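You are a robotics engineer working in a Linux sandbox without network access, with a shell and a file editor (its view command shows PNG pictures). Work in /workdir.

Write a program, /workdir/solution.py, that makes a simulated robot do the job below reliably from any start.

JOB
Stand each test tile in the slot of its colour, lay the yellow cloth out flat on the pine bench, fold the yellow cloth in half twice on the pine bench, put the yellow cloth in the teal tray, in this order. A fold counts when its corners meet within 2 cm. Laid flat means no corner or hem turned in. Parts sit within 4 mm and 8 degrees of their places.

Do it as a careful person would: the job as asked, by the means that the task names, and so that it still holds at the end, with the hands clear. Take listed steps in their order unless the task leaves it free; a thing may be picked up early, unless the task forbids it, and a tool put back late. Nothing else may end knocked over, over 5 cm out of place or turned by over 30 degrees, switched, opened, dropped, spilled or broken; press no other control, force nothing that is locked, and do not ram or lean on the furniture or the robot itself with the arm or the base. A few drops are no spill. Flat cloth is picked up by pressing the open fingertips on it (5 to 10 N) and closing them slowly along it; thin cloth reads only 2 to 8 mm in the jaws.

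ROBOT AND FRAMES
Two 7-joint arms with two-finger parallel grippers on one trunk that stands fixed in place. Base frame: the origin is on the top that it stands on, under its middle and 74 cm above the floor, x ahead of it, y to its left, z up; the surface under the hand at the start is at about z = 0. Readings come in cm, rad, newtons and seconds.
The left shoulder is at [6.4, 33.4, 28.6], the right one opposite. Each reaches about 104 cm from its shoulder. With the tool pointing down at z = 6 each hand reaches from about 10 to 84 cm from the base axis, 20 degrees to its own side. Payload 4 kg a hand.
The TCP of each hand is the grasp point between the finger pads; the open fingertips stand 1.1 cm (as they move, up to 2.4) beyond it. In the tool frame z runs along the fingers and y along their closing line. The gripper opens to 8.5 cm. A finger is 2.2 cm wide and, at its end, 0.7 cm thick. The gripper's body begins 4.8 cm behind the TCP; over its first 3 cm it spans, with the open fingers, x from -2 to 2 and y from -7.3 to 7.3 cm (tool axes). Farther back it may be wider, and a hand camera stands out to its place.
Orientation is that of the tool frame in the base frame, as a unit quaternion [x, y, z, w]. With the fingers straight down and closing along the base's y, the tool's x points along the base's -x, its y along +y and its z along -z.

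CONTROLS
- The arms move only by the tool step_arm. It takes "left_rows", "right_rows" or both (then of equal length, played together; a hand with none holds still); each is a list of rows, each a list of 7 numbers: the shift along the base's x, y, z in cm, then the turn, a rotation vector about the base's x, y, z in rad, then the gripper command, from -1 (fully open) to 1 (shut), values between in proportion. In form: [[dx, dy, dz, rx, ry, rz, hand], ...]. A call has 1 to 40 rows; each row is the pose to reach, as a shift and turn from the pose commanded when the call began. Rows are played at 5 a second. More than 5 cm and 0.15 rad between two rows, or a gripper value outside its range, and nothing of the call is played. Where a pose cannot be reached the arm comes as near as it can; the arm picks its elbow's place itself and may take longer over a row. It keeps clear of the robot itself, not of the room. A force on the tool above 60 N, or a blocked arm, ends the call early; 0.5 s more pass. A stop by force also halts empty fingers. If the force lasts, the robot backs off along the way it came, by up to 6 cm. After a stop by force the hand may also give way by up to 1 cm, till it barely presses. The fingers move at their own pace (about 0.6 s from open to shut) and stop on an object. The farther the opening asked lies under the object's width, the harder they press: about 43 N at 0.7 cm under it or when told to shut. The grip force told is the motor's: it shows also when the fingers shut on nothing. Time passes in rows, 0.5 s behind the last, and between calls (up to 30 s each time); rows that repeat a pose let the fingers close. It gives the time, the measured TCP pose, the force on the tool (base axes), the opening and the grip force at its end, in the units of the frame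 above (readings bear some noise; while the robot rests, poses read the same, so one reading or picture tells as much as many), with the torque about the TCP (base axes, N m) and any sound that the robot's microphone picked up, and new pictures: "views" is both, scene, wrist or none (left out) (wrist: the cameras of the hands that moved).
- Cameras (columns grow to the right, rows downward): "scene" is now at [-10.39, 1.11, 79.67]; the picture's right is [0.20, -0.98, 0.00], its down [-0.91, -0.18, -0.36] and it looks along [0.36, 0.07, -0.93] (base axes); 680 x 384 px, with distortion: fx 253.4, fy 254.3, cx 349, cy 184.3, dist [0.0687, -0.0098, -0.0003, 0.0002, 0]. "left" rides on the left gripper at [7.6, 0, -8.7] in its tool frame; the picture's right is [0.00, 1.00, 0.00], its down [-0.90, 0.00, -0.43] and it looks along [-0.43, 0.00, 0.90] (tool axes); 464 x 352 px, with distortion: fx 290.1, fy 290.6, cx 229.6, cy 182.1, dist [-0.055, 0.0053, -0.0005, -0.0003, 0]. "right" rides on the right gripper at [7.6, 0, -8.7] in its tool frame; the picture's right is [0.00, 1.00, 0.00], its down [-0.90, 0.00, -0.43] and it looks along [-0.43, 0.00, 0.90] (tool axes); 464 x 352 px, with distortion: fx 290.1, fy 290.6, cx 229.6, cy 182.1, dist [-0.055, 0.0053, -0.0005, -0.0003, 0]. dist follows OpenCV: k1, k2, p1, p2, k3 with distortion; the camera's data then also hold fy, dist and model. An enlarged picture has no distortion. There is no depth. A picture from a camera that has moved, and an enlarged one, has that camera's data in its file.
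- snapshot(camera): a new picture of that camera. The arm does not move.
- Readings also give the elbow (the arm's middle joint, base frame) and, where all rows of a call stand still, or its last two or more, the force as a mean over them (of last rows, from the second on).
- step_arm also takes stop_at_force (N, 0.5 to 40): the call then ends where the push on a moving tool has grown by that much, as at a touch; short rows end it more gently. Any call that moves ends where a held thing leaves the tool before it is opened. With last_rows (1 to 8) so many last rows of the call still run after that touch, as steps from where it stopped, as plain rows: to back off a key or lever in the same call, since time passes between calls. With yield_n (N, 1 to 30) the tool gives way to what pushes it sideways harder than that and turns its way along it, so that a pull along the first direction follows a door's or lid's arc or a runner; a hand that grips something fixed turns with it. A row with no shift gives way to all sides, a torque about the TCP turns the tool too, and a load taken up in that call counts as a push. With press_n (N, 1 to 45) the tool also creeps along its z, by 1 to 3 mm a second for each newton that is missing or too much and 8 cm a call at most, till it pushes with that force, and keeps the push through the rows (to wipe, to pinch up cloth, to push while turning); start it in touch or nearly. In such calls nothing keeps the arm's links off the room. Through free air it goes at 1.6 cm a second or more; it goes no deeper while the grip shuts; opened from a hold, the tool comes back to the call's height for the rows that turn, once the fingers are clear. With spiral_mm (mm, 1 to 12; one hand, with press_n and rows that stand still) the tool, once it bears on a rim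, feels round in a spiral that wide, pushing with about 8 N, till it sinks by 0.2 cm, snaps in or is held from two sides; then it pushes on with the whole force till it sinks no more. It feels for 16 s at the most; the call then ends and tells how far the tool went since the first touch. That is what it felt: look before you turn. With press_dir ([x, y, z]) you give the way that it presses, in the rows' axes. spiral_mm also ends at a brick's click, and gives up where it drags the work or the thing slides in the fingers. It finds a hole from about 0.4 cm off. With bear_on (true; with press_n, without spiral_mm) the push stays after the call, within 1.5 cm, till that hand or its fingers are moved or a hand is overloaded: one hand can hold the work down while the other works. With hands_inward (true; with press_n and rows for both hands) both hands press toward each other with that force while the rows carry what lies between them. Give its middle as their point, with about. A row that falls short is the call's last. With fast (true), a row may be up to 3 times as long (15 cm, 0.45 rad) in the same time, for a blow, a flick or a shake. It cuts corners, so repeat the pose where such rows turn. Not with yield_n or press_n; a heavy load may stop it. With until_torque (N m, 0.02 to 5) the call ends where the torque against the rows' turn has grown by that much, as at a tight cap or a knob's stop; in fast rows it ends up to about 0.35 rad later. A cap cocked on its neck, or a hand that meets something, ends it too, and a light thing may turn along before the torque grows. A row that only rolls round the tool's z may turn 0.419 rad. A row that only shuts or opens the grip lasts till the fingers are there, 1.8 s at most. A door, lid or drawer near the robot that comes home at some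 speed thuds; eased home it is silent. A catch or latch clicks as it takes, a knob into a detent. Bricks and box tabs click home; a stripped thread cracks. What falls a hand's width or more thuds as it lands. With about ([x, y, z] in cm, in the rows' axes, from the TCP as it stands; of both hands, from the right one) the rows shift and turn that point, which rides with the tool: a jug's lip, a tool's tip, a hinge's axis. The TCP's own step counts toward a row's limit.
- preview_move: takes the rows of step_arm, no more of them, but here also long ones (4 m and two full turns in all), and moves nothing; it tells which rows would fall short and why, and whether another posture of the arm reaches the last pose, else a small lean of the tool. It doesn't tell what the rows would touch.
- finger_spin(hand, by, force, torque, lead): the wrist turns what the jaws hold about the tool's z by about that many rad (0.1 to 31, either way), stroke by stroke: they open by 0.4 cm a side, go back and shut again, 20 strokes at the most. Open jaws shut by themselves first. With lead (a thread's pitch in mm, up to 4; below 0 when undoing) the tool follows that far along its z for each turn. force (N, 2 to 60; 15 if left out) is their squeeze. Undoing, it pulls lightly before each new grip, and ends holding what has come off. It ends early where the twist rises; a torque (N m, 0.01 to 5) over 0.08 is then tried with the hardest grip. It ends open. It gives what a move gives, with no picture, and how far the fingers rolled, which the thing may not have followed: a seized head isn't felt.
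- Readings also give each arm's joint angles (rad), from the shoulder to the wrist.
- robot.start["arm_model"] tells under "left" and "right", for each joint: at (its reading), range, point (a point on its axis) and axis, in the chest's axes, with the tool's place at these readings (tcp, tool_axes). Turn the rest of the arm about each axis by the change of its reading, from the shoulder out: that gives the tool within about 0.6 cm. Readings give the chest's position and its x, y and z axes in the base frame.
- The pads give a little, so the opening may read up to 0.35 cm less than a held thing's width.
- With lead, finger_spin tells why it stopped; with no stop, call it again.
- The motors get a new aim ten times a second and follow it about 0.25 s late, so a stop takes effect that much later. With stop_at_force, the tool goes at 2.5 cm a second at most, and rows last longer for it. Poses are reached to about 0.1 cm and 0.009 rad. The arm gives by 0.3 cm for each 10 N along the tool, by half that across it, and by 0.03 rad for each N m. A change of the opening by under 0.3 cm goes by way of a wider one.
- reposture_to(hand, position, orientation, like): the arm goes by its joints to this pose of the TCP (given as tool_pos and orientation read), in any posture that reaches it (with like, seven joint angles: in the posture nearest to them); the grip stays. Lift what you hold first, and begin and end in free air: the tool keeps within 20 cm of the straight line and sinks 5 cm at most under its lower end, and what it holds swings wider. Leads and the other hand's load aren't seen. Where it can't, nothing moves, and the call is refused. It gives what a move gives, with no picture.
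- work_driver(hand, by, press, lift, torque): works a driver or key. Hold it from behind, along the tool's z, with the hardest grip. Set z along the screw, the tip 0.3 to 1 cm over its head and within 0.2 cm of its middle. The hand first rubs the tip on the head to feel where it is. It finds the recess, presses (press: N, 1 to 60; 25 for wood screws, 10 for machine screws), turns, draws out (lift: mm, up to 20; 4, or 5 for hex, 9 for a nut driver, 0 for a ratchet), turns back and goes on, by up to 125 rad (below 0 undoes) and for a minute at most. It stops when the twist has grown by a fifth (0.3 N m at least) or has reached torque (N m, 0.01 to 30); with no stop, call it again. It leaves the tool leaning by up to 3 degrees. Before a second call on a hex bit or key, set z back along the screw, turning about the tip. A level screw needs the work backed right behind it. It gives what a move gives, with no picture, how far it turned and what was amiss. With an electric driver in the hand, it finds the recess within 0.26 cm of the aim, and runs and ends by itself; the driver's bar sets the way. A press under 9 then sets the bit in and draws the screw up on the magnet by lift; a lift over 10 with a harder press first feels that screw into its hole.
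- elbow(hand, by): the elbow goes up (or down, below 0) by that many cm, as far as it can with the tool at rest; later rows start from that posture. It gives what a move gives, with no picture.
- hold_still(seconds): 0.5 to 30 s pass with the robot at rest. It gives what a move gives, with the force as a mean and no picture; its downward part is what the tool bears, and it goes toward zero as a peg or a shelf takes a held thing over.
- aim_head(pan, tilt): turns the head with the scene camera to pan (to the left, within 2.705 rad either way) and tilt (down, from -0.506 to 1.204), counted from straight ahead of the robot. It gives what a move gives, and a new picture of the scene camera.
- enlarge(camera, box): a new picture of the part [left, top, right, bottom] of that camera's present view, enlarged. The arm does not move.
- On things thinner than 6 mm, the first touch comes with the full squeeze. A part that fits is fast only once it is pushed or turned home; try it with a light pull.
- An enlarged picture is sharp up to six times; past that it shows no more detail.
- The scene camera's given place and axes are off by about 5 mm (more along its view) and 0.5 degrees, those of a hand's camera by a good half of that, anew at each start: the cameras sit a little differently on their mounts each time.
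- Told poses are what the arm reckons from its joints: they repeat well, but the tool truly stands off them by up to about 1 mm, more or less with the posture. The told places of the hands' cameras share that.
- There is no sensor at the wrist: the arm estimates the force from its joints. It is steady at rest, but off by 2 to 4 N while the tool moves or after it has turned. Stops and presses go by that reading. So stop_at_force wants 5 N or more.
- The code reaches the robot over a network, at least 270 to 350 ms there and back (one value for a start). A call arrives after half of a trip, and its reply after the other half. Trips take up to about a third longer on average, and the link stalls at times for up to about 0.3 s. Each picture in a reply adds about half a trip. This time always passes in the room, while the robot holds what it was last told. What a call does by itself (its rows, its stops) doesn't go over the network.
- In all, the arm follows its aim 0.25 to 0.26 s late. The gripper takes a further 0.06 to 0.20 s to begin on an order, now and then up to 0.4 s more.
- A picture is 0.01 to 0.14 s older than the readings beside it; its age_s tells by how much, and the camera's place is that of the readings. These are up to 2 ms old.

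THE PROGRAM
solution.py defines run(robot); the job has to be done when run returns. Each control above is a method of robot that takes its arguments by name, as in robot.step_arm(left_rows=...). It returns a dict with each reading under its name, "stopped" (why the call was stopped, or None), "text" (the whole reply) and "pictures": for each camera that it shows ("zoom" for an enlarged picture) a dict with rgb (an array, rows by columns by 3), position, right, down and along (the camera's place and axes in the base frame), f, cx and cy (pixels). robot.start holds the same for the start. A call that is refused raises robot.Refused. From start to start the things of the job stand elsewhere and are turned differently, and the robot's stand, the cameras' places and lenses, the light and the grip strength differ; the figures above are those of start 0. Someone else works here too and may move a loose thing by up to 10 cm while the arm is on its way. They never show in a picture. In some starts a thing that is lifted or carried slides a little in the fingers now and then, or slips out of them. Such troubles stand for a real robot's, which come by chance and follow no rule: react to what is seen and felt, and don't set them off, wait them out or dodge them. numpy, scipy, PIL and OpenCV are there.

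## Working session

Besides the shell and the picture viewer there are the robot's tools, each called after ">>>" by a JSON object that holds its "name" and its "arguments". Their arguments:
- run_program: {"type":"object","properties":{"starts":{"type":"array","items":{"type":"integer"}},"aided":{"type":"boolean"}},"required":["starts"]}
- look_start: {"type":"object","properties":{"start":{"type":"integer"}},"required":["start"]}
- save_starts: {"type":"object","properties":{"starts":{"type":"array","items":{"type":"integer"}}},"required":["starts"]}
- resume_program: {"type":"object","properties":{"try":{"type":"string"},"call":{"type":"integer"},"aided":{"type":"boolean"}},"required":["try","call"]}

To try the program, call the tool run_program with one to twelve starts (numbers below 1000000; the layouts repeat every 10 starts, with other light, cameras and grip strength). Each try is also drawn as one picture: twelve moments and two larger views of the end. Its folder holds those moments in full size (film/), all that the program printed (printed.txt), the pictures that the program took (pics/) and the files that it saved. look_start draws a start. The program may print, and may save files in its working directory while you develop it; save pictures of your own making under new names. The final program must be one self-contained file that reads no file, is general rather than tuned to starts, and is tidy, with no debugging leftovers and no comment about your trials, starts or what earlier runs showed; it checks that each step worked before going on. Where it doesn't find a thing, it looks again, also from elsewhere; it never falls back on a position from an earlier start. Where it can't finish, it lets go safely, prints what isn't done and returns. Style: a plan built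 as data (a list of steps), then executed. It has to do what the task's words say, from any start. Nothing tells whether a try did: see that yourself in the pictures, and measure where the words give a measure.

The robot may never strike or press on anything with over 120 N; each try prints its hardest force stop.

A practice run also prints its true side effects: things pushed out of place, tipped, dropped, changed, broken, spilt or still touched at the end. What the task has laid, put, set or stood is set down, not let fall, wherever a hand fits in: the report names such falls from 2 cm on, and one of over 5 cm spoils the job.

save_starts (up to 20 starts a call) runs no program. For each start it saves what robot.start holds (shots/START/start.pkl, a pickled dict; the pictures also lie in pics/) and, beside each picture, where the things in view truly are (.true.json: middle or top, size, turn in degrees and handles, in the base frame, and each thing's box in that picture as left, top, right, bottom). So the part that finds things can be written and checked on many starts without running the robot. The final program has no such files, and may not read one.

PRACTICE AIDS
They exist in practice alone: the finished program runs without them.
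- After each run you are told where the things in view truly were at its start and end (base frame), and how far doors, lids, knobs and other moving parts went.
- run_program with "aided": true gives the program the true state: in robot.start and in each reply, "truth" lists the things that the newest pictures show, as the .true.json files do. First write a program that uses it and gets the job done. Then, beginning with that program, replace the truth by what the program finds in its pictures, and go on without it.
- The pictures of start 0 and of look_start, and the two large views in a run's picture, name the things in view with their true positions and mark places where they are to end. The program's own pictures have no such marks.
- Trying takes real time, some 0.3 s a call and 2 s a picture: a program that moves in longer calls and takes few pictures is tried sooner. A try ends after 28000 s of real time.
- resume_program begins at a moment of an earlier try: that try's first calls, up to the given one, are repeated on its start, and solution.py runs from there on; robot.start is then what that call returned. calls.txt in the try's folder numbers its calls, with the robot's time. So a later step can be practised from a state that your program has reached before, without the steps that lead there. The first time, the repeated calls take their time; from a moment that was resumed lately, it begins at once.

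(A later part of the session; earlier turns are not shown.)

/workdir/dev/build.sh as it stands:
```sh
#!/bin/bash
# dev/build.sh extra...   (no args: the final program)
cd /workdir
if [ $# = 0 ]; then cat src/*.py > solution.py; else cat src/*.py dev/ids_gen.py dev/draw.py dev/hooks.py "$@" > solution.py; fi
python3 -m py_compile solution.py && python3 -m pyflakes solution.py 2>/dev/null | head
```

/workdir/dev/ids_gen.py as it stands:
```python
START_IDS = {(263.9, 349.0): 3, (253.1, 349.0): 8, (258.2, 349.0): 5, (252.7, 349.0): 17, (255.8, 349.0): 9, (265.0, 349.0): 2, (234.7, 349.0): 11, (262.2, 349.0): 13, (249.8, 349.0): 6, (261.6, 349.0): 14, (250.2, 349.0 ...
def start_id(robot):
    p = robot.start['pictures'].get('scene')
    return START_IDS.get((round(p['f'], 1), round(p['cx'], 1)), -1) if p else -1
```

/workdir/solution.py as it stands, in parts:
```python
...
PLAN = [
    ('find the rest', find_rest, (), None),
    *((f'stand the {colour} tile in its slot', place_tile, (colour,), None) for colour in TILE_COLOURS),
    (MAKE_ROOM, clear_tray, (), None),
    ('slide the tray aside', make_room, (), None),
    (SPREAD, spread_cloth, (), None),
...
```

```bash
cd /workdir; cat > tmp/notiles.py <<'E'
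STOW_Z=0.5
PLAN[:] = [s for s in PLAN if 'slot' not in s[0]]
E
cat > tmp/dbg.py <<'E'
STOW_Z=0.5
_ft=fit_tile
def fit_tile(*a):
    r=_ft(*a); print('fit',a[2],r[0].middle.round(1),round(r[1],2)); return r
_ri=rest_in
def rest_in(*a):
    r=_ri(*a); print('rest',r and (r[0].middle.round(1),len(r[1]))); cv2.imwrite('/workdir/tmp/m.png',a[0]['rgb'][...,::-1]); return r
E
cat src/*.py tmp/dbg.py > solution.py; python3 dev/mock.py 0 2>&1 | head -20 | cut -c1-150;  cat src/*.py tmp/notiles.py > solution.py; python3 dev/mock.py 0 2>&1 | tail -8; python3 dev/mock.py 1 2>&1 | tail -8; dev/build.sh dev/x1.py
```

```text
rest (array([ 38.8, -63.7]), 8)
rest (array([ 38.8, -63.7]), 8)
rest (array([ 38.8, -63.7]), 8)
rest (array([ 38.8, -63.7]), 8)
rest (array([ 38.8, -63.7]), 8)
fit 6.9 [ 38.1 -77.1] 0.07
fit 6.0 [ 38.1 -77.4] 0.08
fit 2.5 [ 38.3 -79.3] 0.82
fit 1.6 [ 38.  -79.5] 0.86
fit 6.9 [ 38.1 -77.3] 0.06
fit 6.0 [ 38.1 -77.1] 0.12
fit 2.5 [ 37.8 -76. ] 0.97
fit 1.6 [ 37.8 -75.7] 0.97
rest (array([ 38.8, -63.7]), 7)
fit 8.1 [ 47.2 -61.5] 0.39
fit 9.7 [ 46.7 -61.9] 0.28
fit 5.300000000000001 [ 47.5 -60.8] 0.58
rest (array([ 38.8, -63.6]), 7)
fit 8.1 [ 46.8 -62.1] 0.3
fit 9.7 [ 46.4 -62.3] 0.24
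    ~~~~~~^^^^^^^^^^^^^^^^^
  File "solution.py", line 1214, in clear_tray
    if take(job, cloth, grips, 2.0):
       ~~~~^^^^^^^^^^^^^^^^^^^^^^^^
  File "solution.py", line 1033, in take
    if pinch(job, grips, *pinching):
       ~~~~~^^^^^^^^^^^^^^^^^^^^^^^
TypeError: pinch() missing 2 required positional arguments: 'force' and 'steps'
    ~~~~~~^^^^^^^^^^^^^^^^^
  File "solution.py", line 1214, in clear_tray
    if take(job, cloth, grips, 2.0):
       ~~~~^^^^^^^^^^^^^^^^^^^^^^^^
  File "solution.py", line 1033, in take
    if pinch(job, grips, *pinching):
       ~~~~~^^^^^^^^^^^^^^^^^^^^^^^
TypeError: pinch() missing 2 required positional arguments: 'force' and 'steps'
```

```bash
cd /workdir; sed -i 's/if take(job, cloth, grips, 2.0):/if take(job, cloth, grips, 2.0, 9, 7):/' src/60_cloth.py; cat src/*.py tmp/notiles.py > solution.py; python3 dev/mock.py 0 2>&1 | tail -8; python3 dev/mock.py 1 2>&1 | tail -8; dev/build.sh dev/x1.py
```

```text
REACH right 25.3 [ 22. -24.   3.] ['play', 'move', 'set_down', 'lay_by_hold']
The job is done.
done 323.7000000000001 [ 47.39972067 -14.90000085]
REACH left 72.4 [ 54. -24.  13.] ['play', 'move', 'travel', 'look']
The job is done.
done 326.3000000000002 [ 47.39971825 -29.90000794]
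```

>>> {"name": "run_program", "arguments": {"starts": [12,13,14,15,16,17,18,19,20,21,22,23], "aided": true}}

```text
start 12: the program ran to its end; ended at 323 s after 98 calls; force stops 0; side effects: none; picture: runs/036_start12/film.png
truly, at the start (base frame, cm): curing rest middle [41.4, -61.9, 2.3], turned 82.0 degrees; green test tile middle [36.8, -74.4, 3.9], turned 82.0 degrees; red test tile middle [47.8, -76.0, 3.9], turned 82.0 degrees; cream test tile middle [31.2, -73.6, 3.9], turned 82.0 degrees; blue test tile middle [42.3, -75.2, 3.9], turned 82.0 degrees; yellow cloth middle [23.9, -14.1, 1.7], its own corners [[25.1, -12.3, 1.4], [36.3, -14.5, 0.9], [19.9, -20.1, 0.1], [12.4, -9.5, 0.1]], 28% lying open; pine bench top [17.0, -24.2, 0.0], turned -90.0 degrees; linen tray top [45.5, -18.0, 0.4], turned 90.0 degrees; curing leaflet middle [10.6, -63.7, 13.3], turned 100.0 degrees; curing board middle [40.5, -67.9, 0.5], turned 82.0 degrees; teal tray middle [45.5, -18.0, 1.3], turned 90.0 degrees; blue work shorts middle [40.1, 16.9, 3.4], its own corners (two of the hem, then the upper outer ends) [[44.7, 15.9, 0.1], [43.8, 28.8, 0.1], [33.4, 28.7, 0.6], [30.8, 13.9, 0.2]], the middle of its top edge [38.1, 24.5, 0.1], 18% lying open
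truly, at the end (base frame, cm): curing rest middle [41.4, -61.9, 2.3], turned 82.0 degrees; cream test tile middle [31.2, -73.6, 3.9], turned 82.0 degrees; yellow cloth middle [47.3, -17.7, 0.7], its own corners [[41.2, -24.3, 0.5], [40.6, -23.8, 0.8], [40.7, -23.8, 0.8], [41.0, -24.3, 0.9]], 27% lying open; pine bench top [17.0, -24.2, 0.0], turned -90.0 degrees; linen tray top [48.2, -17.5, 0.4], turned 89.0 degrees; blue work shorts middle [40.1, 16.9, 3.4], its own corners (two of the hem, then the upper outer ends) [[44.7, 15.9, 0.1], [43.8, 28.8, 0.1], [33.4, 28.7, 0.6], [30.8, 13.9, 0.2]], the middle of its top edge [38.1, 24.5, 0.1], 18% lying open; folded blue shorts middle [33.9, 59.5, 2.4], turned 91.0 degrees; teal tray middle [48.2, -17.5, 1.3], turned 89.0 degrees; folded blue shorts middle [34.7, 59.8, 0.8], turned 89.0 degrees
The job is done.

start 13: the program ran to its end; ended at 821 s after 263 calls; force stops 0; side effects: none; picture: runs/036_start13/film.png
truly, at the start (base frame, cm): curing rest middle [42.1, -60.9, 2.3], turned 88.0 degrees; green test tile middle [38.8, -73.8, 3.9], turned 88.0 degrees; red test tile middle [50.0, -74.2, 3.9], turned 88.0 degrees; cream test tile middle [33.2, -73.6, 3.9], turned 88.0 degrees; blue test tile middle [44.4, -74.0, 3.9], turned 88.0 degrees; yellow cloth middle [23.9, -14.1, 1.7], its own corners [[25.1, -12.3, 1.4], [36.3, -14.5, 0.9], [19.9, -20.1, 0.1], [12.4, -9.5, 0.1]], 28% lying open; pine bench top [17.0, -24.2, 0.0], turned -90.0 degrees; linen tray top [47.2, -14.5, 0.4], turned 89.0 degrees; curing leaflet middle [8.7, -62.9, 13.3], turned 109.0 degrees; curing board middle [41.9, -66.9, 0.5], turned 88.0 degrees; teal tray middle [47.2, -14.5, 1.3], turned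 89.0 degrees; blue work shorts middle [40.1, 16.9, 3.4], its own corners (two of the hem, then the upper outer ends) [[44.7, 15.9, 0.1], [43.8, 28.8, 0.1], [33.4, 28.7, 0.6], [30.8, 13.9, 0.2]], the middle of its top edge [38.1, 24.5, 0.1], 18% lying open
truly, at the end (base frame, cm): curing rest middle [42.1, -60.9, 2.3], turned 88.0 degrees; green test tile middle [49.1, -61.1, 5.1], turned 88.0 degrees; red test tile middle [44.5, -60.9, 5.1], turned 87.0 degrees; cream test tile middle [39.9, -60.7, 5.1], turned 88.0 degrees; blue test tile middle [35.2, -60.6, 5.1], turned 88.0 degrees; yellow cloth middle [29.1, -12.9, 0.6], its own corners [[38.1, -28.5, 0.1], [24.9, -17.0, 0.1], [25.3, 1.4, 0.2], [39.8, -5.4, 0.1]], 64% lying open; pine bench top [17.0, -24.2, 0.0], turned -90.0 degrees; teal tray middle [46.9, -42.2, 1.3], turned 90.0 degrees; blue work shorts middle [40.1, 16.9, 3.4], its own corners (two of the hem, then the upper outer ends) [[44.7, 15.9, 0.1], [43.8, 28.8, 0.1], [33.4, 28.8, 0.6], [30.8, 13.9, 0.2]], the middle of its top edge [38.1, 24.5, 0.1], 18% lying open; curing board middle [41.9, -66.9, 0.5], turned 88.0 degrees; curing leaflet middle [8.7, -62.9, 13.3], turned 109.0 degrees
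Could not put the cloth in the tray: the cloth does not lie square.
Could not fold the cloth in half again: the cloth does not lie square.
Could not lay the cloth out flat: time cap.
Not done: lay the cloth out flat; fold the cloth in half; fold the cloth in half again; slide the tray back; put the cloth in the tray.

start 14: the program ran to its end; ended at 835 s after 252 calls; force stops 0; side effects: none; picture: runs/036_start14/film.png
truly, at the start (base frame, cm): curing rest middle [37.9, -75.7, 2.3], turned 92.0 degrees; green test tile middle [35.6, -88.8, 3.9], turned 92.0 degrees; red test tile middle [46.8, -88.4, 3.9], turned 92.0 degrees; cream test tile middle [30.0, -89.1, 3.9], turned 92.0 degrees; blue test tile middle [41.2, -88.6, 3.9], turned 92.0 degrees; yellow cloth middle [23.9, -29.1, 1.7], its own corners [[25.1, -27.3, 1.4], [36.3, -29.6, 1.0], [19.9, -35.1, 0.1], [12.4, -24.5, 0.1]], 28% lying open; pine bench top [17.0, -39.2, 0.0], turned -90.0 degrees; linen tray top [45.7, -32.9, 0.4], turned 88.0 degrees; curing leaflet middle [5.8, -74.9, 13.3], turned 104.0 degrees; blue work shorts middle [40.1, 1.9, 3.4], its own corners (two of the hem, then the upper outer ends) [[44.7, 0.9, 0.1], [43.8, 13.8, 0.1], [33.4, 13.7, 0.6], [30.8, -1.1, 0.2]], the middle of its top edge [38.1, 9.5, 0.1], 18% lying open; curing board middle [38.2, -81.7, 0.5], turned 92.0 degrees
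truly, at the end (base frame, cm): curing rest middle [37.9, -75.7, 2.3], turned 92.0 degrees; green test tile middle [35.6, -88.8, 3.9], turned 92.0 degrees; red test tile middle [46.8, -88.4, 3.9], turned 92.0 degrees; cream test tile middle [30.0, -89.1, 3.9], turned 92.0 degrees; blue test tile middle [41.2, -88.6, 3.9], turned 92.0 degrees; yellow cloth middle [41.0, -25.9, 0.3], its own corners [[47.5, -39.4, 0.1], [26.6, -22.6, 0.5], [26.5, -21.6, 0.3], [47.9, -39.1, 0.1]], 50% lying open; pine bench top [17.0, -39.2, 0.0], turned -90.0 degrees; linen tray top [45.3, -57.6, 0.4], turned 88.0 degrees; blue work shorts middle [40.1, 1.9, 3.4], its own corners (two of the hem, then the upper outer ends) [[44.7, 0.9, 0.1], [43.8, 13.8, 0.1], [33.4, 13.8, 0.6], [30.8, -1.1, 0.2]], the middle of its top edge [38.1, 9.5, 0.1], 18% lying open; teal tray middle [45.3, -57.6, 1.3], turned 88.0 degrees
Could not fold the cloth in half again: the cloth does not lie square.
Could not fold the cloth in half again: the cloth does not lie square.
Could not fold the cloth in half: time cap.
Not done: fold the cloth in half; fold the cloth in half again; slide the tray back; put the cloth in the tray.

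start 15: the program ran to its end; ended at 821 s after 260 calls; force stops 0; side effects: none; picture: runs/036_start15/film.png
truly, at the start (base frame, cm): curing rest middle [42.7, -63.4, 2.3], turned 60.0 degrees; green test tile middle [33.7, -73.3, 3.9], turned 60.0 degrees; red test tile middle [43.4, -78.9, 3.9], turned 60.0 degrees; cream test tile middle [28.9, -70.4, 3.9], turned 60.0 degrees; blue test tile middle [38.5, -76.1, 3.9], turned 60.0 degrees; yellow cloth middle [23.9, -14.1, 1.7], its own corners [[25.1, -12.3, 1.4], [36.3, -14.5, 0.9], [19.9, -20.1, 0.1], [12.4, -9.5, 0.1]], 28% lying open; pine bench top [17.0, -24.2, 0.0], turned -90.0 degrees; linen tray top [45.5, -18.0, 0.4], turned 90.0 degrees; curing leaflet middle [9.7, -67.9, 13.3], turned 94.0 degrees; teal tray middle [45.5, -18.0, 1.3], turned 90.0 degrees; curing board middle [39.7, -68.6, 0.5], turned 60.0 degrees; blue work shorts middle [40.1, 16.9, 3.4], its own corners (two of the hem, then the upper outer ends) [[44.7, 15.9, 0.1], [43.8, 28.8, 0.1], [33.4, 28.7, 0.6], [30.8, 13.9, 0.2]], the middle of its top edge [38.1, 24.5, 0.1], 18% lying open
truly, at the end (base frame, cm): curing rest middle [42.7, -63.4, 2.3], turned 60.0 degrees; red test tile middle [43.4, -78.9, 3.9], turned 60.0 degrees; yellow cloth middle [30.2, -12.2, 0.5], its own corners [[18.9, -23.3, 0.6], [21.9, -2.7, 1.0], [41.8, 1.2, 0.9], [40.4, -22.3, 0.1]], 72% lying open; pine bench top [17.0, -24.2, 0.0], turned -90.0 degrees; blue work shorts middle [40.1, 16.9, 3.3], its own corners (two of the hem, then the upper outer ends) [[44.7, 15.9, 0.1], [43.8, 28.8, 0.1], [33.4, 28.7, 0.6], [30.8, 13.9, 0.2]], the middle of its top edge [38.1, 24.5, 0.1], 18% lying open; teal tray middle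 [45.5, -39.9, 1.3], turned 90.0 degrees; curing leaflet middle [9.7, -67.9, 13.3], turned 94.0 degrees; curing board middle [39.7, -68.6, 0.5], turned 60.0 degrees
Could not fold the cloth in half again: the fingers do not get hold of the cloth.
Could not fold the cloth in half again: the cloth does not lie square.
Could not lay the cloth out flat: time cap.
Not done: lay the cloth out flat; fold the cloth in half; fold the cloth in half again; slide the tray back; put the cloth in the tray.

start 16: the program ran to its end; ended at 411 s after 126 calls; force stops 1, the hardest at 60 N; side effects: none; picture: runs/036_start16/film.png
truly, at the start (base frame, cm): curing rest middle [41.9, -60.8, 2.3], turned 88.0 degrees; green test tile middle [38.6, -73.7, 3.9], turned 88.0 degrees; red test tile middle [49.8, -74.1, 3.9], turned 88.0 degrees; cream test tile middle [33.0, -73.5, 3.9], turned 88.0 degrees; blue test tile middle [44.2, -73.9, 3.9], turned 88.0 degrees; yellow cloth middle [23.9, -14.1, 1.7], its own corners [[25.1, -12.3, 1.4], [36.3, -14.5, 0.9], [19.9, -20.1, 0.1], [12.4, -9.5, 0.1]], 28% lying open; pine bench top [17.0, -24.2, 0.0], turned -90.0 degrees; linen tray top [45.5, -18.0, 0.4], turned 90.0 degrees; curing leaflet middle [13.5, -63.6, 13.3], turned 87.0 degrees; teal tray middle [45.5, -18.0, 1.3], turned 90.0 degrees; curing board middle [41.7, -66.8, 0.5], turned 88.0 degrees; blue work shorts middle [40.1, 16.9, 3.4], its own corners (two of the hem, then the upper outer ends) [[44.7, 15.9, 0.1], [43.8, 28.8, 0.1], [33.4, 28.7, 0.6], [30.8, 13.9, 0.2]], the middle of its top edge [38.1, 24.5, 0.1], 18% lying open
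truly, at the end (base frame, cm): curing rest middle [41.9, -60.8, 2.3], turned 88.0 degrees; yellow cloth middle [47.4, -18.5, 0.8], its own corners [[40.7, -24.9, 0.6], [40.7, -24.6, 0.5], [41.5, -25.3, 0.5], [43.1, -25.9, 0.6]], 27% lying open; pine bench top [17.0, -24.2, 0.0], turned -90.0 degrees; linen tray top [48.3, -18.0, 0.4], turned 91.0 degrees; blue work shorts middle [40.1, 16.9, 3.4], its own corners (two of the hem, then the upper outer ends) [[44.7, 15.9, 0.1], [43.8, 28.8, 0.1], [33.4, 28.7, 0.6], [30.8, 13.9, 0.2]], the middle of its top edge [38.1, 24.5, 0.1], 18% lying open; teal tray middle [48.3, -18.0, 1.3], turned 91.0 degrees; folded blue shorts middle [33.9, 59.5, 2.4], turned 91.0 degrees; folded blue shorts middle [34.7, 59.8, 0.8], turned 89.0 degrees
The job is done.

start 17: the program ran to its end; ended at 809 s after 279 calls; force stops 0; side effects: none; picture: runs/036_start17/film.png
truly, at the start (base frame, cm): curing rest middle [39.8, -63.8, 2.3], turned 96.0 degrees; green test tile middle [38.4, -77.0, 3.9], turned 96.0 degrees; red test tile middle [49.5, -75.8, 3.9], turned 96.0 degrees; cream test tile middle [32.8, -77.6, 3.9], turned 96.0 degrees; blue test tile middle [43.9, -76.4, 3.9], turned 96.0 degrees; yellow cloth middle [23.9, -14.1, 1.7], its own corners [[25.1, -12.3, 1.4], [36.3, -14.5, 0.9], [19.9, -20.1, 0.1], [12.4, -9.5, 0.1]], 28% lying open; pine bench top [17.0, -24.2, 0.0], turned -90.0 degrees; linen tray top [46.8, -17.4, 0.4], turned 92.0 degrees; curing leaflet middle [7.5, -63.2, 13.3], turned 80.0 degrees; teal tray middle [46.8, -17.4, 1.3], turned 92.0 degrees; blue work shorts middle [40.1, 16.9, 3.4], its own corners (two of the hem, then the upper outer ends) [[44.7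, 15.9, 0.1], [43.8, 28.8, 0.1], [33.4, 28.7, 0.6], [30.8, 13.9, 0.2]], the middle of its top edge [38.1, 24.5, 0.1], 18% lying open; curing board middle [40.4, -69.7, 0.5], turned 96.0 degrees
truly, at the end (base frame, cm): curing rest middle [39.8, -63.8, 2.3], turned 96.0 degrees; cream test tile middle [32.8, -77.6, 3.9], turned 96.0 degrees; yellow cloth middle [45.4, -12.9, 0.2], its own corners [[31.0, -25.3, 0.1], [37.0, -1.2, 0.1], [56.2, -0.5, 0.1], [57.9, -27.1, 0.3]], 92% lying open; pine bench top [17.0, -24.2, 0.0], turned -90.0 degrees; linen tray top [46.7, -43.5, 0.4], turned 93.0 degrees; teal tray middle [46.7, -43.5, 1.3], turned 93.0 degrees; blue work shorts middle [40.2, 16.9, 3.3], its own corners (two of the hem, then the upper outer ends) [[44.7, 15.9, 0.1], [43.8, 28.8, 0.1], [33.4, 28.7, 0.6], [30.8, 13.9, 0.2]], the middle of its top edge [38.1, 24.5, 0.1], 18% lying open; curing board middle [40.4, -69.7, 0.5], turned 96.0 degrees
Could not lay the cloth out flat: time cap.
Not done: lay the cloth out flat; fold the cloth in half; fold the cloth in half again; slide the tray back; put the cloth in the tray.

start 18: the program ran to its end; ended at 806 s after 246 calls; force stops 0; side effects: none; picture: runs/036_start18/film.png
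truly, at the start (base frame, cm): curing rest middle [38.5, -77.0, 2.3], turned 88.0 degrees; green test tile middle [35.4, -90.0, 3.9], turned 88.0 degrees; red test tile middle [46.5, -90.3, 3.9], turned 88.0 degrees; cream test tile middle [29.8, -89.8, 3.9], turned 88.0 degrees; blue test tile middle [40.9, -90.1, 3.9], turned 88.0 degrees; yellow cloth middle [23.9, -29.1, 1.7], its own corners [[25.1, -27.3, 1.4], [36.5, -29.5, 0.9], [19.9, -35.1, 0.1], [12.4, -24.5, 0.1]], 28% lying open; pine bench top [17.0, -39.2, 0.0], turned -90.0 degrees; linen tray top [45.9, -34.2, 0.4], turned 93.0 degrees; curing leaflet middle [3.4, -68.5, 13.3], turned 105.0 degrees; blue work shorts middle [40.1, 1.9, 3.4], its own corners (two of the hem, then the upper outer ends) [[44.7, 0.9, 0.1], [43.8, 13.8, 0.1], [33.4, 13.7, 0.6], [30.8, -1.1, 0.2]], the middle of its top edge [38.1, 9.5, 0.1], 18% lying open; curing board middle [38.3, -83.0, 0.5], turned 88.0 degrees
truly, at the end (base frame, cm): curing rest middle [38.5, -77.0, 2.3], turned 88.0 degrees; yellow cloth middle [29.3, -28.7, 0.4], its own corners [[16.3, -41.6, 0.1], [17.9, -16.3, 0.1], [41.8, -17.3, 1.1], [42.4, -38.9, 0.5]], 85% lying open; pine bench top [17.0, -39.2, 0.0], turned -90.0 degrees; linen tray top [45.5, -58.5, 0.4], turned 96.0 degrees; curing leaflet middle [3.4, -68.5, 13.3], turned 105.0 degrees; blue work shorts middle [40.1, 1.9, 3.4], its own corners (two of the hem, then the upper outer ends) [[44.7, 0.9, 0.1], [43.8, 13.8, 0.1], [33.4, 13.7, 0.6], [30.8, -1.1, 0.2]], the middle of its top edge [38.1, 9.5, 0.1], 18% lying open; teal tray middle [45.5, -58.5, 1.3], turned 96.0 degrees; curing board middle [38.3, -83.0, 0.5], turned 88.0 degrees
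Could not fold the cloth in half again: the cloth does not lie square.
Could not lay the cloth out flat: time cap.
Not done: lay the cloth out flat; fold the cloth in half; fold the cloth in half again; slide the tray back; put the cloth in the tray.

start 19: the program ran to its end; ended at 736 s after 226 calls; force stops 0; side effects: none; picture: runs/036_start19/film.png
truly, at the start (base frame, cm): curing rest middle [38.6, -63.2, 2.3], turned 84.0 degrees; green test tile middle [34.3, -75.8, 3.9], turned 84.0 degrees; red test tile middle [45.5, -77.1, 3.9], turned 84.0 degrees; cream test tile middle [28.8, -75.2, 3.9], turned 84.0 degrees; blue test tile middle [39.9, -76.4, 3.9], turned 84.0 degrees; yellow cloth middle [23.9, -14.1, 1.7], its own corners [[25.1, -12.3, 1.4], [36.3, -14.5, 0.9], [19.9, -20.1, 0.1], [12.4, -9.5, 0.1]], 28% lying open; pine bench top [17.0, -24.2, 0.0], turned -90.0 degrees; linen tray top [46.8, -18.6, 0.4], turned 92.0 degrees; curing leaflet middle [1.5, -63.5, 13.3], turned 71.0 degrees; blue work shorts middle [40.1, 16.9, 3.4], its own corners (two of the hem, then the upper outer ends) [[44.7, 15.9, 0.1], [43.8, 28.8, 0.1], [33.4, 28.7, 0.6], [30.8, 13.9, 0.2]], the middle of its top edge [38.1, 24.5, 0.1], 18% lying open; curing board middle [37.9, -69.2, 0.5], turned 84.0 degrees; teal tray middle [46.8, -18.6, 1.3], turned 92.0 degrees
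truly, at the end (base frame, cm): curing rest middle [38.6, -63.2, 2.3], turned 84.0 degrees; green test tile middle [34.3, -75.8, 3.9], turned 84.0 degrees; cream test tile middle [28.8, -75.2, 3.9], turned 84.0 degrees; yellow cloth middle [46.4, -18.6, 0.8], its own corners [[40.0, -25.2, 0.8], [39.0, -24.1, 1.5], [39.4, -24.2, 0.8], [40.4, -24.7, 0.5]], 26% lying open; pine bench top [17.0, -24.2, 0.0], turned -90.0 degrees; linen tray top [47.5, -18.3, 0.4], turned 91.0 degrees; blue work shorts middle [40.1, 16.9, 3.3], its own corners (two of the hem, then the upper outer ends) [[44.7, 15.9, 0.1], [43.8, 28.8, 0.1], [33.4, 28.8, 0.5], [30.8, 13.9, 0.2]], the middle of its top edge [38.1, 24.5, 0.1], 18% lying open; teal tray middle [47.5, -18.3, 1.3], turned 91.0 degrees; folded blue shorts middle [33.9, 59.5, 2.4], turned 91.0 degrees; folded blue shorts middle [34.7, 59.8, 0.8], turned 89.0 degrees
Could not fold the cloth in half again: the cloth does not lie square.
The job is done.

start 20: the program ran to its end; ended at 835 s after 268 calls; force stops 0; side effects: none; picture: runs/036_start20/film.png
truly, at the start (base frame, cm): curing rest middle [38.8, -63.7, 2.3], turned 99.0 degrees; green test tile middle [38.0, -77.0, 3.9], turned 99.0 degrees; red test tile middle [49.1, -75.3, 3.9], turned 99.0 degrees; cream test tile middle [32.5, -77.9, 3.9], turned 99.0 degrees; blue test tile middle [43.6, -76.2, 3.9], turned 99.0 degrees; yellow cloth middle [23.9, -14.1, 1.7], its own corners [[25.1, -12.3, 1.4], [36.3, -14.5, 0.9], [19.9, -20.1, 0.1], [12.4, -9.5, 0.1]], 28% lying open; pine bench top [17.0, -24.2, 0.0], turned -90.0 degrees; linen tray top [46.9, -17.4, 0.4], turned 89.0 degrees; teal tray middle [46.9, -17.4, 1.3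], turned 89.0 degrees; curing leaflet middle [3.8, -61.2, 13.3], turned 95.0 degrees; curing board middle [39.7, -69.7, 0.5], turned 99.0 degrees; blue work shorts middle [40.1, 16.9, 3.4], its own corners (two of the hem, then the upper outer ends) [[44.7, 15.9, 0.1], [43.8, 28.8, 0.1], [33.4, 28.7, 0.6], [30.8, 13.9, 0.2]], the middle of its top edge [38.1, 24.5, 0.1], 18% lying open
truly, at the end (base frame, cm): curing rest middle [38.8, -63.7, 2.3], turned 99.0 degrees; green test tile middle [45.7, -62.7, 5.1], turned 99.0 degrees; red test tile middle [41.2, -63.4, 5.1], turned 99.0 degrees; yellow cloth middle [40.1, -14.2, 0.3], its own corners [[52.9, -1.4, 0.2], [50.9, -26.3, 0.1], [27.9, -23.0, 2.0], [26.7, -2.3, 0.1]], 83% lying open; pine bench top [17.0, -24.2, 0.0], turned -90.0 degrees; linen tray top [48.6, -43.3, 0.4], turned 90.0 degrees; teal tray middle [48.6, -43.3, 1.3], turned 90.0 degrees; blue work shorts middle [40.1, 16.9, 3.4], its own corners (two of the hem, then the upper outer ends) [[44.7, 15.9, 0.1], [43.8, 28.8, 0.1], [33.4, 28.7, 0.6], [30.8, 13.9, 0.2]], the middle of its top edge [38.1, 24.5, 0.1], 18% lying open; curing board middle [39.7, -69.7, 0.5], turned 99.0 degrees
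Could not fold the cloth in half again: the cloth does not lie square.
Could not put the cloth in the tray: the cloth does not lie square.
Could not lay the cloth out flat: time cap.
Not done: lay the cloth out flat; fold the cloth in half; fold the cloth in half again; slide the tray back; put the cloth in the tray.

start 21: the program ran to its end; ended at 477 s after 159 calls; force stops 0; side effects: none; picture: runs/036_start21/film.png
truly, at the start (base frame, cm): curing rest middle [37.5, -77.3, 2.3], turned 85.0 degrees; red test tile middle [44.6, -91.0, 3.9], turned 85.0 degrees; cream test tile middle [27.9, -89.4, 3.9], turned 85.0 degrees; blue test tile middle [39.1, -90.5, 3.9], turned 85.0 degrees; yellow cloth middle [23.9, -29.1, 1.7], its own corners [[25.1, -27.3, 1.4], [36.3, -29.5, 0.9], [19.9, -35.1, 0.1], [12.4, -24.5, 0.1]], 28% lying open; pine bench top [17.0, -39.2, 0.0], turned -90.0 degrees; linen tray top [46.8, -30.9, 0.4], turned 93.0 degrees; curing leaflet middle [9.1, -81.9, 13.3], turned 91.0 degrees; blue work shorts middle [40.1, 1.9, 3.4], its own corners (two of the hem, then the upper outer ends) [[44.7, 0.9, 0.1], [43.8, 13.8, 0.1], [33.4, 13.7, 0.6], [30.8, -1.1, 0.2]], the middle of its top edge [38.1, 9.5, 0.1], 18% lying open; teal tray middle [46.8, -30.9, 1.3], turned 93.0 degrees
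truly, at the end (base frame, cm): yellow cloth middle [46.7, -30.9, 0.8], its own corners [[40.9, -37.7, 0.9], [40.5, -36.9, 0.5], [40.9, -37.6, 0.5], [41.0, -37.3, 1.8]], 26% lying open; pine bench top [17.0, -39.2, 0.0], turned -90.0 degrees; linen tray top [47.5, -30.8, 0.4], turned 92.0 degrees; blue work shorts middle [40.1, 1.9, 3.4], its own corners (two of the hem, then the upper outer ends) [[44.7, 0.9, 0.1], [43.8, 13.8, 0.1], [33.4, 13.7, 0.6], [30.8, -1.1, 0.2]], the middle of its top edge [38.1, 9.5, 0.1], 18% lying open; folded blue shorts middle [33.9, 44.5, 2.4], turned 91.0 degrees; folded blue shorts middle [34.7, 44.8, 0.8], turned 89.0 degrees; teal tray middle [47.5, -30.8, 1.3], turned 92.0 degrees
The job is done.

start 22: the program ran to its end; ended at 337 s after 104 calls; force stops 0; side effects: none; picture: runs/036_start22/film.png
truly, at the start (base frame, cm): curing rest middle [41.4, -61.9, 2.3], turned 82.0 degrees; green test tile middle [36.8, -74.4, 3.9], turned 82.0 degrees; red test tile middle [47.8, -76.0, 3.9], turned 82.0 degrees; cream test tile middle [31.2, -73.6, 3.9], turned 82.0 degrees; blue test tile middle [42.3, -75.2, 3.9], turned 82.0 degrees; yellow cloth middle [23.9, -14.1, 1.7], its own corners [[25.1, -12.3, 1.4], [36.3, -14.5, 0.9], [19.9, -20.1, 0.1], [12.4, -9.5, 0.1]], 28% lying open; pine bench top [17.0, -24.2, 0.0], turned -90.0 degrees; linen tray top [45.5, -18.0, 0.4], turned 90.0 degrees; curing leaflet middle [10.6, -63.7, 13.3], turned 100.0 degrees; teal tray middle [45.5, -18.0, 1.3], turned 90.0 degrees; blue work shorts middle [40.1, 16.9, 3.4], its own corners (two of the hem, then the upper outer ends) [[44.7, 15.9, 0.1], [43.8, 28.8, 0.1], [33.4, 28.7, 0.6], [30.8, 13.9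, 0.2]], the middle of its top edge [38.1, 24.5, 0.1], 18% lying open
truly, at the end (base frame, cm): curing rest middle [41.4, -61.9, 2.3], turned 82.0 degrees; cream test tile middle [31.2, -73.6, 3.9], turned 82.0 degrees; yellow cloth middle [46.4, -18.8, 1.0], its own corners [[40.9, -25.6, 0.5], [41.2, -26.7, 0.5], [41.6, -26.6, 0.5], [40.0, -24.0, 0.7]], 27% lying open; pine bench top [17.0, -24.2, 0.0], turned -90.0 degrees; linen tray top [47.7, -18.4, 0.4], turned 94.0 degrees; blue work shorts middle [40.1, 16.9, 3.4], its own corners (two of the hem, then the upper outer ends) [[44.7, 15.9, 0.1], [43.8, 28.8, 0.1], [33.4, 28.7, 0.6], [30.8, 13.9, 0.2]], the middle of its top edge [38.1, 24.5, 0.1], 18% lying open; teal tray middle [47.7, -18.4, 1.3], turned 94.0 degrees; folded blue shorts middle [33.9, 59.5, 2.4], turned 91.0 degrees; folded blue shorts middle [34.7, 59.8, 0.8], turned 89.0 degrees
The job is done.

start 23: the program ran to its end; ended at 805 s after 244 calls; force stops 0; side effects: none; picture: runs/036_start23/film.png
truly, at the start (base frame, cm): curing rest middle [42.1, -60.9, 2.3], turned 88.0 degrees; green test tile middle [38.8, -73.8, 3.9], turned 88.0 degrees; red test tile middle [50.0, -74.2, 3.9], turned 88.0 degrees; cream test tile middle [33.2, -73.6, 3.9], turned 88.0 degrees; blue test tile middle [44.4, -74.0, 3.9], turned 88.0 degrees; yellow cloth middle [23.9, -14.1, 1.7], its own corners [[25.1, -12.3, 1.4], [36.3, -14.5, 0.9], [19.9, -20.1, 0.1], [12.4, -9.5, 0.1]], 28% lying open; pine bench top [17.0, -24.2, 0.0], turned -90.0 degrees; linen tray top [47.2, -14.5, 0.4], turned 89.0 degrees; curing leaflet middle [8.7, -62.9, 13.3], turned 109.0 degrees; curing board middle [41.9, -66.9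, 0.5], turned 88.0 degrees; teal tray middle [47.2, -14.5, 1.3], turned 89.0 degrees; blue work shorts middle [40.1, 16.9, 3.4], its own corners (two of the hem, then the upper outer ends) [[44.7, 15.9, 0.1], [43.8, 28.8, 0.1], [33.4, 28.7, 0.6], [30.8, 13.9, 0.2]], the middle of its top edge [38.1, 24.5, 0.1], 18% lying open
truly, at the end (base frame, cm): curing rest middle [42.9, -54.7, 2.3], turned 84.0 degrees; green test tile middle [38.8, -73.8, 3.9], turned 88.0 degrees; red test tile middle [50.0, -74.2, 3.9], turned 88.0 degrees; cream test tile middle [33.2, -73.6, 3.9], turned 88.0 degrees; blue test tile middle [44.4, -74.0, 3.9], turned 88.0 degrees; yellow cloth middle [26.6, -14.7, 0.5], its own corners [[22.1, -22.5, 0.1], [20.3, -20.9, 0.3], [20.6, -21.6, 0.3], [21.1, -21.6, 0.2]], 27% lying open; pine bench top [17.0, -24.2, 0.0], turned -90.0 degrees; linen tray top [48.7, -14.6, 0.4], turned 75.0 degrees; blue work shorts middle [40.1, 16.9, 3.4], its own corners (two of the hem, then the upper outer ends) [[44.7, 15.9, 0.1], [43.8, 28.8, 0.1], [33.4, 28.7, 0.6], [30.8, 13.9, 0.2]], the middle of its top edge [38.1, 24.5, 0.1], 18% lying open; folded blue shorts middle [33.9, 59.5, 2.4], turned 91.0 degrees; folded blue shorts middle [34.7, 59.8, 0.8], turned 89.0 degrees
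Could not fold the cloth in half again: the cloth does not lie square.
Could not put the cloth in the tray: there is no room for a finger between the cloth and the tray.
Could not free the cloth from the tray: time cap.
Not done: free the cloth from the tray; slide the tray aside; lay the cloth out flat; fold the cloth in half; fold the cloth in half again; slide the tray back; put the cloth in the tray.
```

```bash
cd /workdir; for d in runs/036_start*; do echo "## $d"; grep "^RES" $d/log.txt | cut -c5-150 | sed 's/, /,/g; s/sides.*//'; done
```

```text
## runs/036_start12
flat 7 181.8 open 0.97 
fold1 223.0 top-bottom R,L [[-0.4,0.0],[-1.6,-0.3]] open 0.51 
fold2 261.9 spread 1.3 BO BI TI TO [[0.7,-0.3,0.1],[-0.4,0.4,0.1],[-0.4,0.4,0.2],[0.2,-0.6,0.3]]
stow 317.2 0.4 spread 0.8 BO BI TI TO [[0.3,-0.2,0.5],[-0.3,0.2,0.8],[-0.2,0.2,0.8],[0.1,-0.2,0.9]] corners off tray middle [-7.3 -6.6]
## runs/036_start13
flat 8 303.3 open 0.99 
fold1 343.3 top-bottom R,L [[-0.7,0.7],[-1.0,0.4]] open 0.51 
fold2 380.0 spread 2.4 BO BI TI TO [[1.5,-0.3,0.1],[-0.4,0.4,0.1],[-0.7,0.7,0.1],[-0.4,-0.8,0.1]]
stow FAILED Askew('the cloth does not lie square')
stow 435.7 0.65 spread 2.6 BO BI TI TO [[1.1,-0.5,0.5],[-0.7,0.6,0.5],[-0.9,1.1,0.5],[0.3,-1.1,0.5]] corners off tray middle [-7.9 -4.9
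flat 22 608.2 open 0.97 
fold1 648.5 top-bottom R,L [[-0.8,0.5],[0.4,-1.6]] open 0.51 
fold2 FAILED Askew('the cloth does not lie square')
fold2 684.6 spread 10.5 BO BI TI TO [[1.8,-4.6,0.3],[-0.0,5.7,0.1],[-3.6,1.8,0.1],[2.0,-3.0,1.7]]
flat FAILED Trouble('time cap')
flat 30 816.6 open 0.64 
## runs/036_start14
flat 10 294.1 open 0.98 
fold1 333.2 top-bottom R,L [[-2.2,0.9],[-1.2,0.7]] open 0.51 
fold2 FAILED Askew('the cloth does not lie square')
fold2 374.9 spread 12.6 BO BI TI TO [[2.8,-5.9,0.1],[1.3,6.6,0.1],[-3.0,4.1,0.1],[-1.1,-4.8,0.1]]
flat 19 485.8 open 0.99 
fold1 522.1 top-bottom R,L [[-2.9,1.1],[-0.9,1.1]] open 0.51 
fold2 FAILED Askew('the cloth does not lie square')
fold2 566.4 spread 8.6 BO BI TI TO [[2.5,-3.9,0.3],[-1.6,3.7,0.2],[-1.5,3.6,1.2],[0.5,-3.3,0.1]]
flat 31 790.7 open 0.97 
fold1 FAILED Trouble('time cap')
fold1 829.8 top-bottom R,L [[-0.5,0.1],[-0.7,-0.7]] open 0.50 
## runs/036_start15
flat 7 191.1 open 0.96 
fold1 229.2 top-bottom R,L [[-0.3,0.2],[-0.7,0.6]] open 0.51 
fold2 FAILED Askew('the fingers do not get hold of the cloth')
fold2 268.9 spread 27.3 BO BI TI TO [[10.2,-8.6,0.7],[10.6,-8.5,0.1],[-10.0,8.6,0.1],[-10.9,8.4,0.1]]
flat 18 349.3 open 0.97 
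fold1 389.3 top-bottom R,L [[0.3,-1.0],[-1.7,-2.3]] open 0.48 
fold2 FAILED Askew('the cloth does not lie square')
fold2 457.9 spread 7.8 BO BI TI TO [[2.8,-1.2,0.2],[-3.3,3.7,0.1],[-0.9,-1.5,0.1],[1.3,-0.9,0.2]]
flat FAILED Trouble('time cap')
flat 34 816.2 open 0.72 
## runs/036_start16
flat 10 277.2 open 0.98 
fold1 317.2 top-bottom R,L [[-0.7,1.0],[-0.7,-0.6]] open 0.50 
fold2 351.2 spread 2.8 BO BI TI TO [[0.4,0.1,0.1],[-0.8,0.8,0.1],[-1.0,0.2,0.1],[1.2,-1.2,0.1]]
stow 406.2 0.65 spread 2.7 BO BI TI TO [[0.0,-0.1,0.5],[-0.8,0.6,0.5],[-0.8,0.3,0.6],[1.6,-0.7,0.6]] corners off tray middle [-6.8 -7.2
## runs/036_start17
flat FAILED Trouble('time cap')
flat 35 804.7 open 0.92 
## runs/036_start18
flat 6 178.2 open 0.96 
fold1 219.0 top-bottom R,L [[-1.1,0.1],[-1.2,-0.5]] open 0.50 
fold2 FAILED Askew('the cloth does not lie square')
fold2 261.5 spread 9.1 BO BI TI TO [[3.3,-3.8,0.1],[-0.2,3.2,0.1],[-3.3,2.5,0.1],[0.4,-2.0,0.1]]
flat FAILED Trouble('time cap')
flat 28 800.6 open 0.85 
## runs/036_start19
flat 8 206.2 open 0.99 
fold1 253.2 top-bottom R,L [[-0.3,-0.3],[-0.8,-0.0]] open 0.51 
fold2 FAILED Askew('the cloth does not lie square')
fold2 289.4 spread 3.0 BO BI TI TO [[0.7,-1.3,0.1],[0.1,-1.0,0.1],[-0.6,1.4,0.2],[-0.2,0.7,0.7]]
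flat 23 597.0 open 1.00 
fold1 637.3 top-bottom R,L [[-0.2,0.7],[-0.6,0.5]] open 0.51 
fold2 675.5 spread 3.6 BO BI TI TO [[2.0,1.2,0.1],[-0.2,-0.4,0.3],[-0.7,-0.3,0.4],[-1.1,-0.6,0.4]]
stow 731.4 0.65 spread 1.8 BO BI TI TO [[0.7,-0.1,0.5],[-0.3,0.4,0.8],[-0.7,0.4,1.5],[0.3,-0.6,0.8]] corners off tray middle [-7.8 -6.2
## runs/036_start20
flat 10 350.8 open 0.97 
fold1 390.8 top-bottom R,L [[-0.9,-0.3],[-0.8,0.2]] open 0.50 
fold2 FAILED Askew('the cloth does not lie square')
fold2 429.4 spread 3.4 BO BI TI TO [[0.9,-1.3,0.2],[0.1,-0.8,0.1],[-0.8,1.7,0.2],[-0.4,0.4,0.5]]
flat 19 556.1 open 0.98 
fold1 603.5 top-bottom R,L [[0.5,-1.0],[0.1,-1.6]] open 0.49 
fold2 641.1 spread 2.9 BO BI TI TO [[0.3,0.3,0.1],[-0.8,0.7,0.1],[-1.1,-0.0,0.1],[1.5,-0.9,0.7]]
stow FAILED Askew('the cloth does not lie square')
stow 710.6 0.65 spread 2.5 BO BI TI TO [[0.4,0.2,0.1],[-0.7,0.6,0.1],[-1.0,0.1,0.1],[1.3,-0.8,0.8]] corners off tray middle [-28.9  -6.
flat FAILED Trouble('time cap')
flat 31 830.4 open 0.83 
## runs/036_start21
flat 10 341.1 open 0.98 
fold1 378.0 top-bottom R,L [[-1.0,-0.1],[-0.4,-0.1]] open 0.50 
fold2 420.1 spread 2.3 BO BI TI TO [[1.1,-0.7,0.1],[-0.2,0.5,0.1],[-0.4,-0.1,0.5],[-0.4,0.5,1.4]]
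stow 471.8 0.4 spread 1.4 BO BI TI TO [[0.1,-0.2,0.5],[-0.3,0.5,0.5],[0.1,-0.3,0.9],[0.2,0.1,1.8]] corners off tray middle [-6.7 -6.6]
## runs/036_start22
flat 7 203.2 open 0.96 
fold1 239.1 top-bottom R,L [[-0.3,-0.5],[-1.7,-0.5]] open 0.50 
fold2 277.1 spread 3.0 BO BI TI TO [[0.5,-1.1,0.1],[-0.0,0.1,0.1],[-0.7,1.7,0.2],[0.3,-0.6,0.1]]
stow 332.1 0.65 spread 3.1 BO BI TI TO [[0.3,-1.0,0.5],[-0.0,0.1,0.5],[-0.9,1.7,0.7],[0.7,-0.9,0.5]] corners off tray middle [-6.8 -7.3
## runs/036_start23
flat 6 179.6 open 0.96 
fold1 220.3 top-bottom R,L [[-0.6,0.8],[-0.4,-0.0]] open 0.51 
fold2 FAILED Askew('the cloth does not lie square')
fold2 257.9 spread 10.0 BO BI TI TO [[2.7,-3.7,0.1],[-1.1,0.6,0.1],[-2.8,4.6,0.7],[1.3,-1.5,0.3]]
flat 25 648.2 open 1.00 
fold1 688.1 top-bottom R,L [[-0.8,0.6],[-0.8,-0.0]] open 0.50 
fold2 724.4 spread 2.4 BO BI TI TO [[0.1,0.0,0.2],[-0.4,0.0,0.3],[-0.7,0.8,0.3],[1.1,-0.9,0.1]]
stow FAILED Askew('there is no room for a finger between the cloth and the tray')
stow 800.5 0.4 spread 2.4 BO BI TI TO [[0.1,0.0,0.2],[-0.4,0.0,0.3],[-0.7,0.8,0.3],[1.1,-0.9,0.1]] corners off tray middle [-27.7  -7. 
free the cloth from the tray FAILED Trouble('time cap')
```

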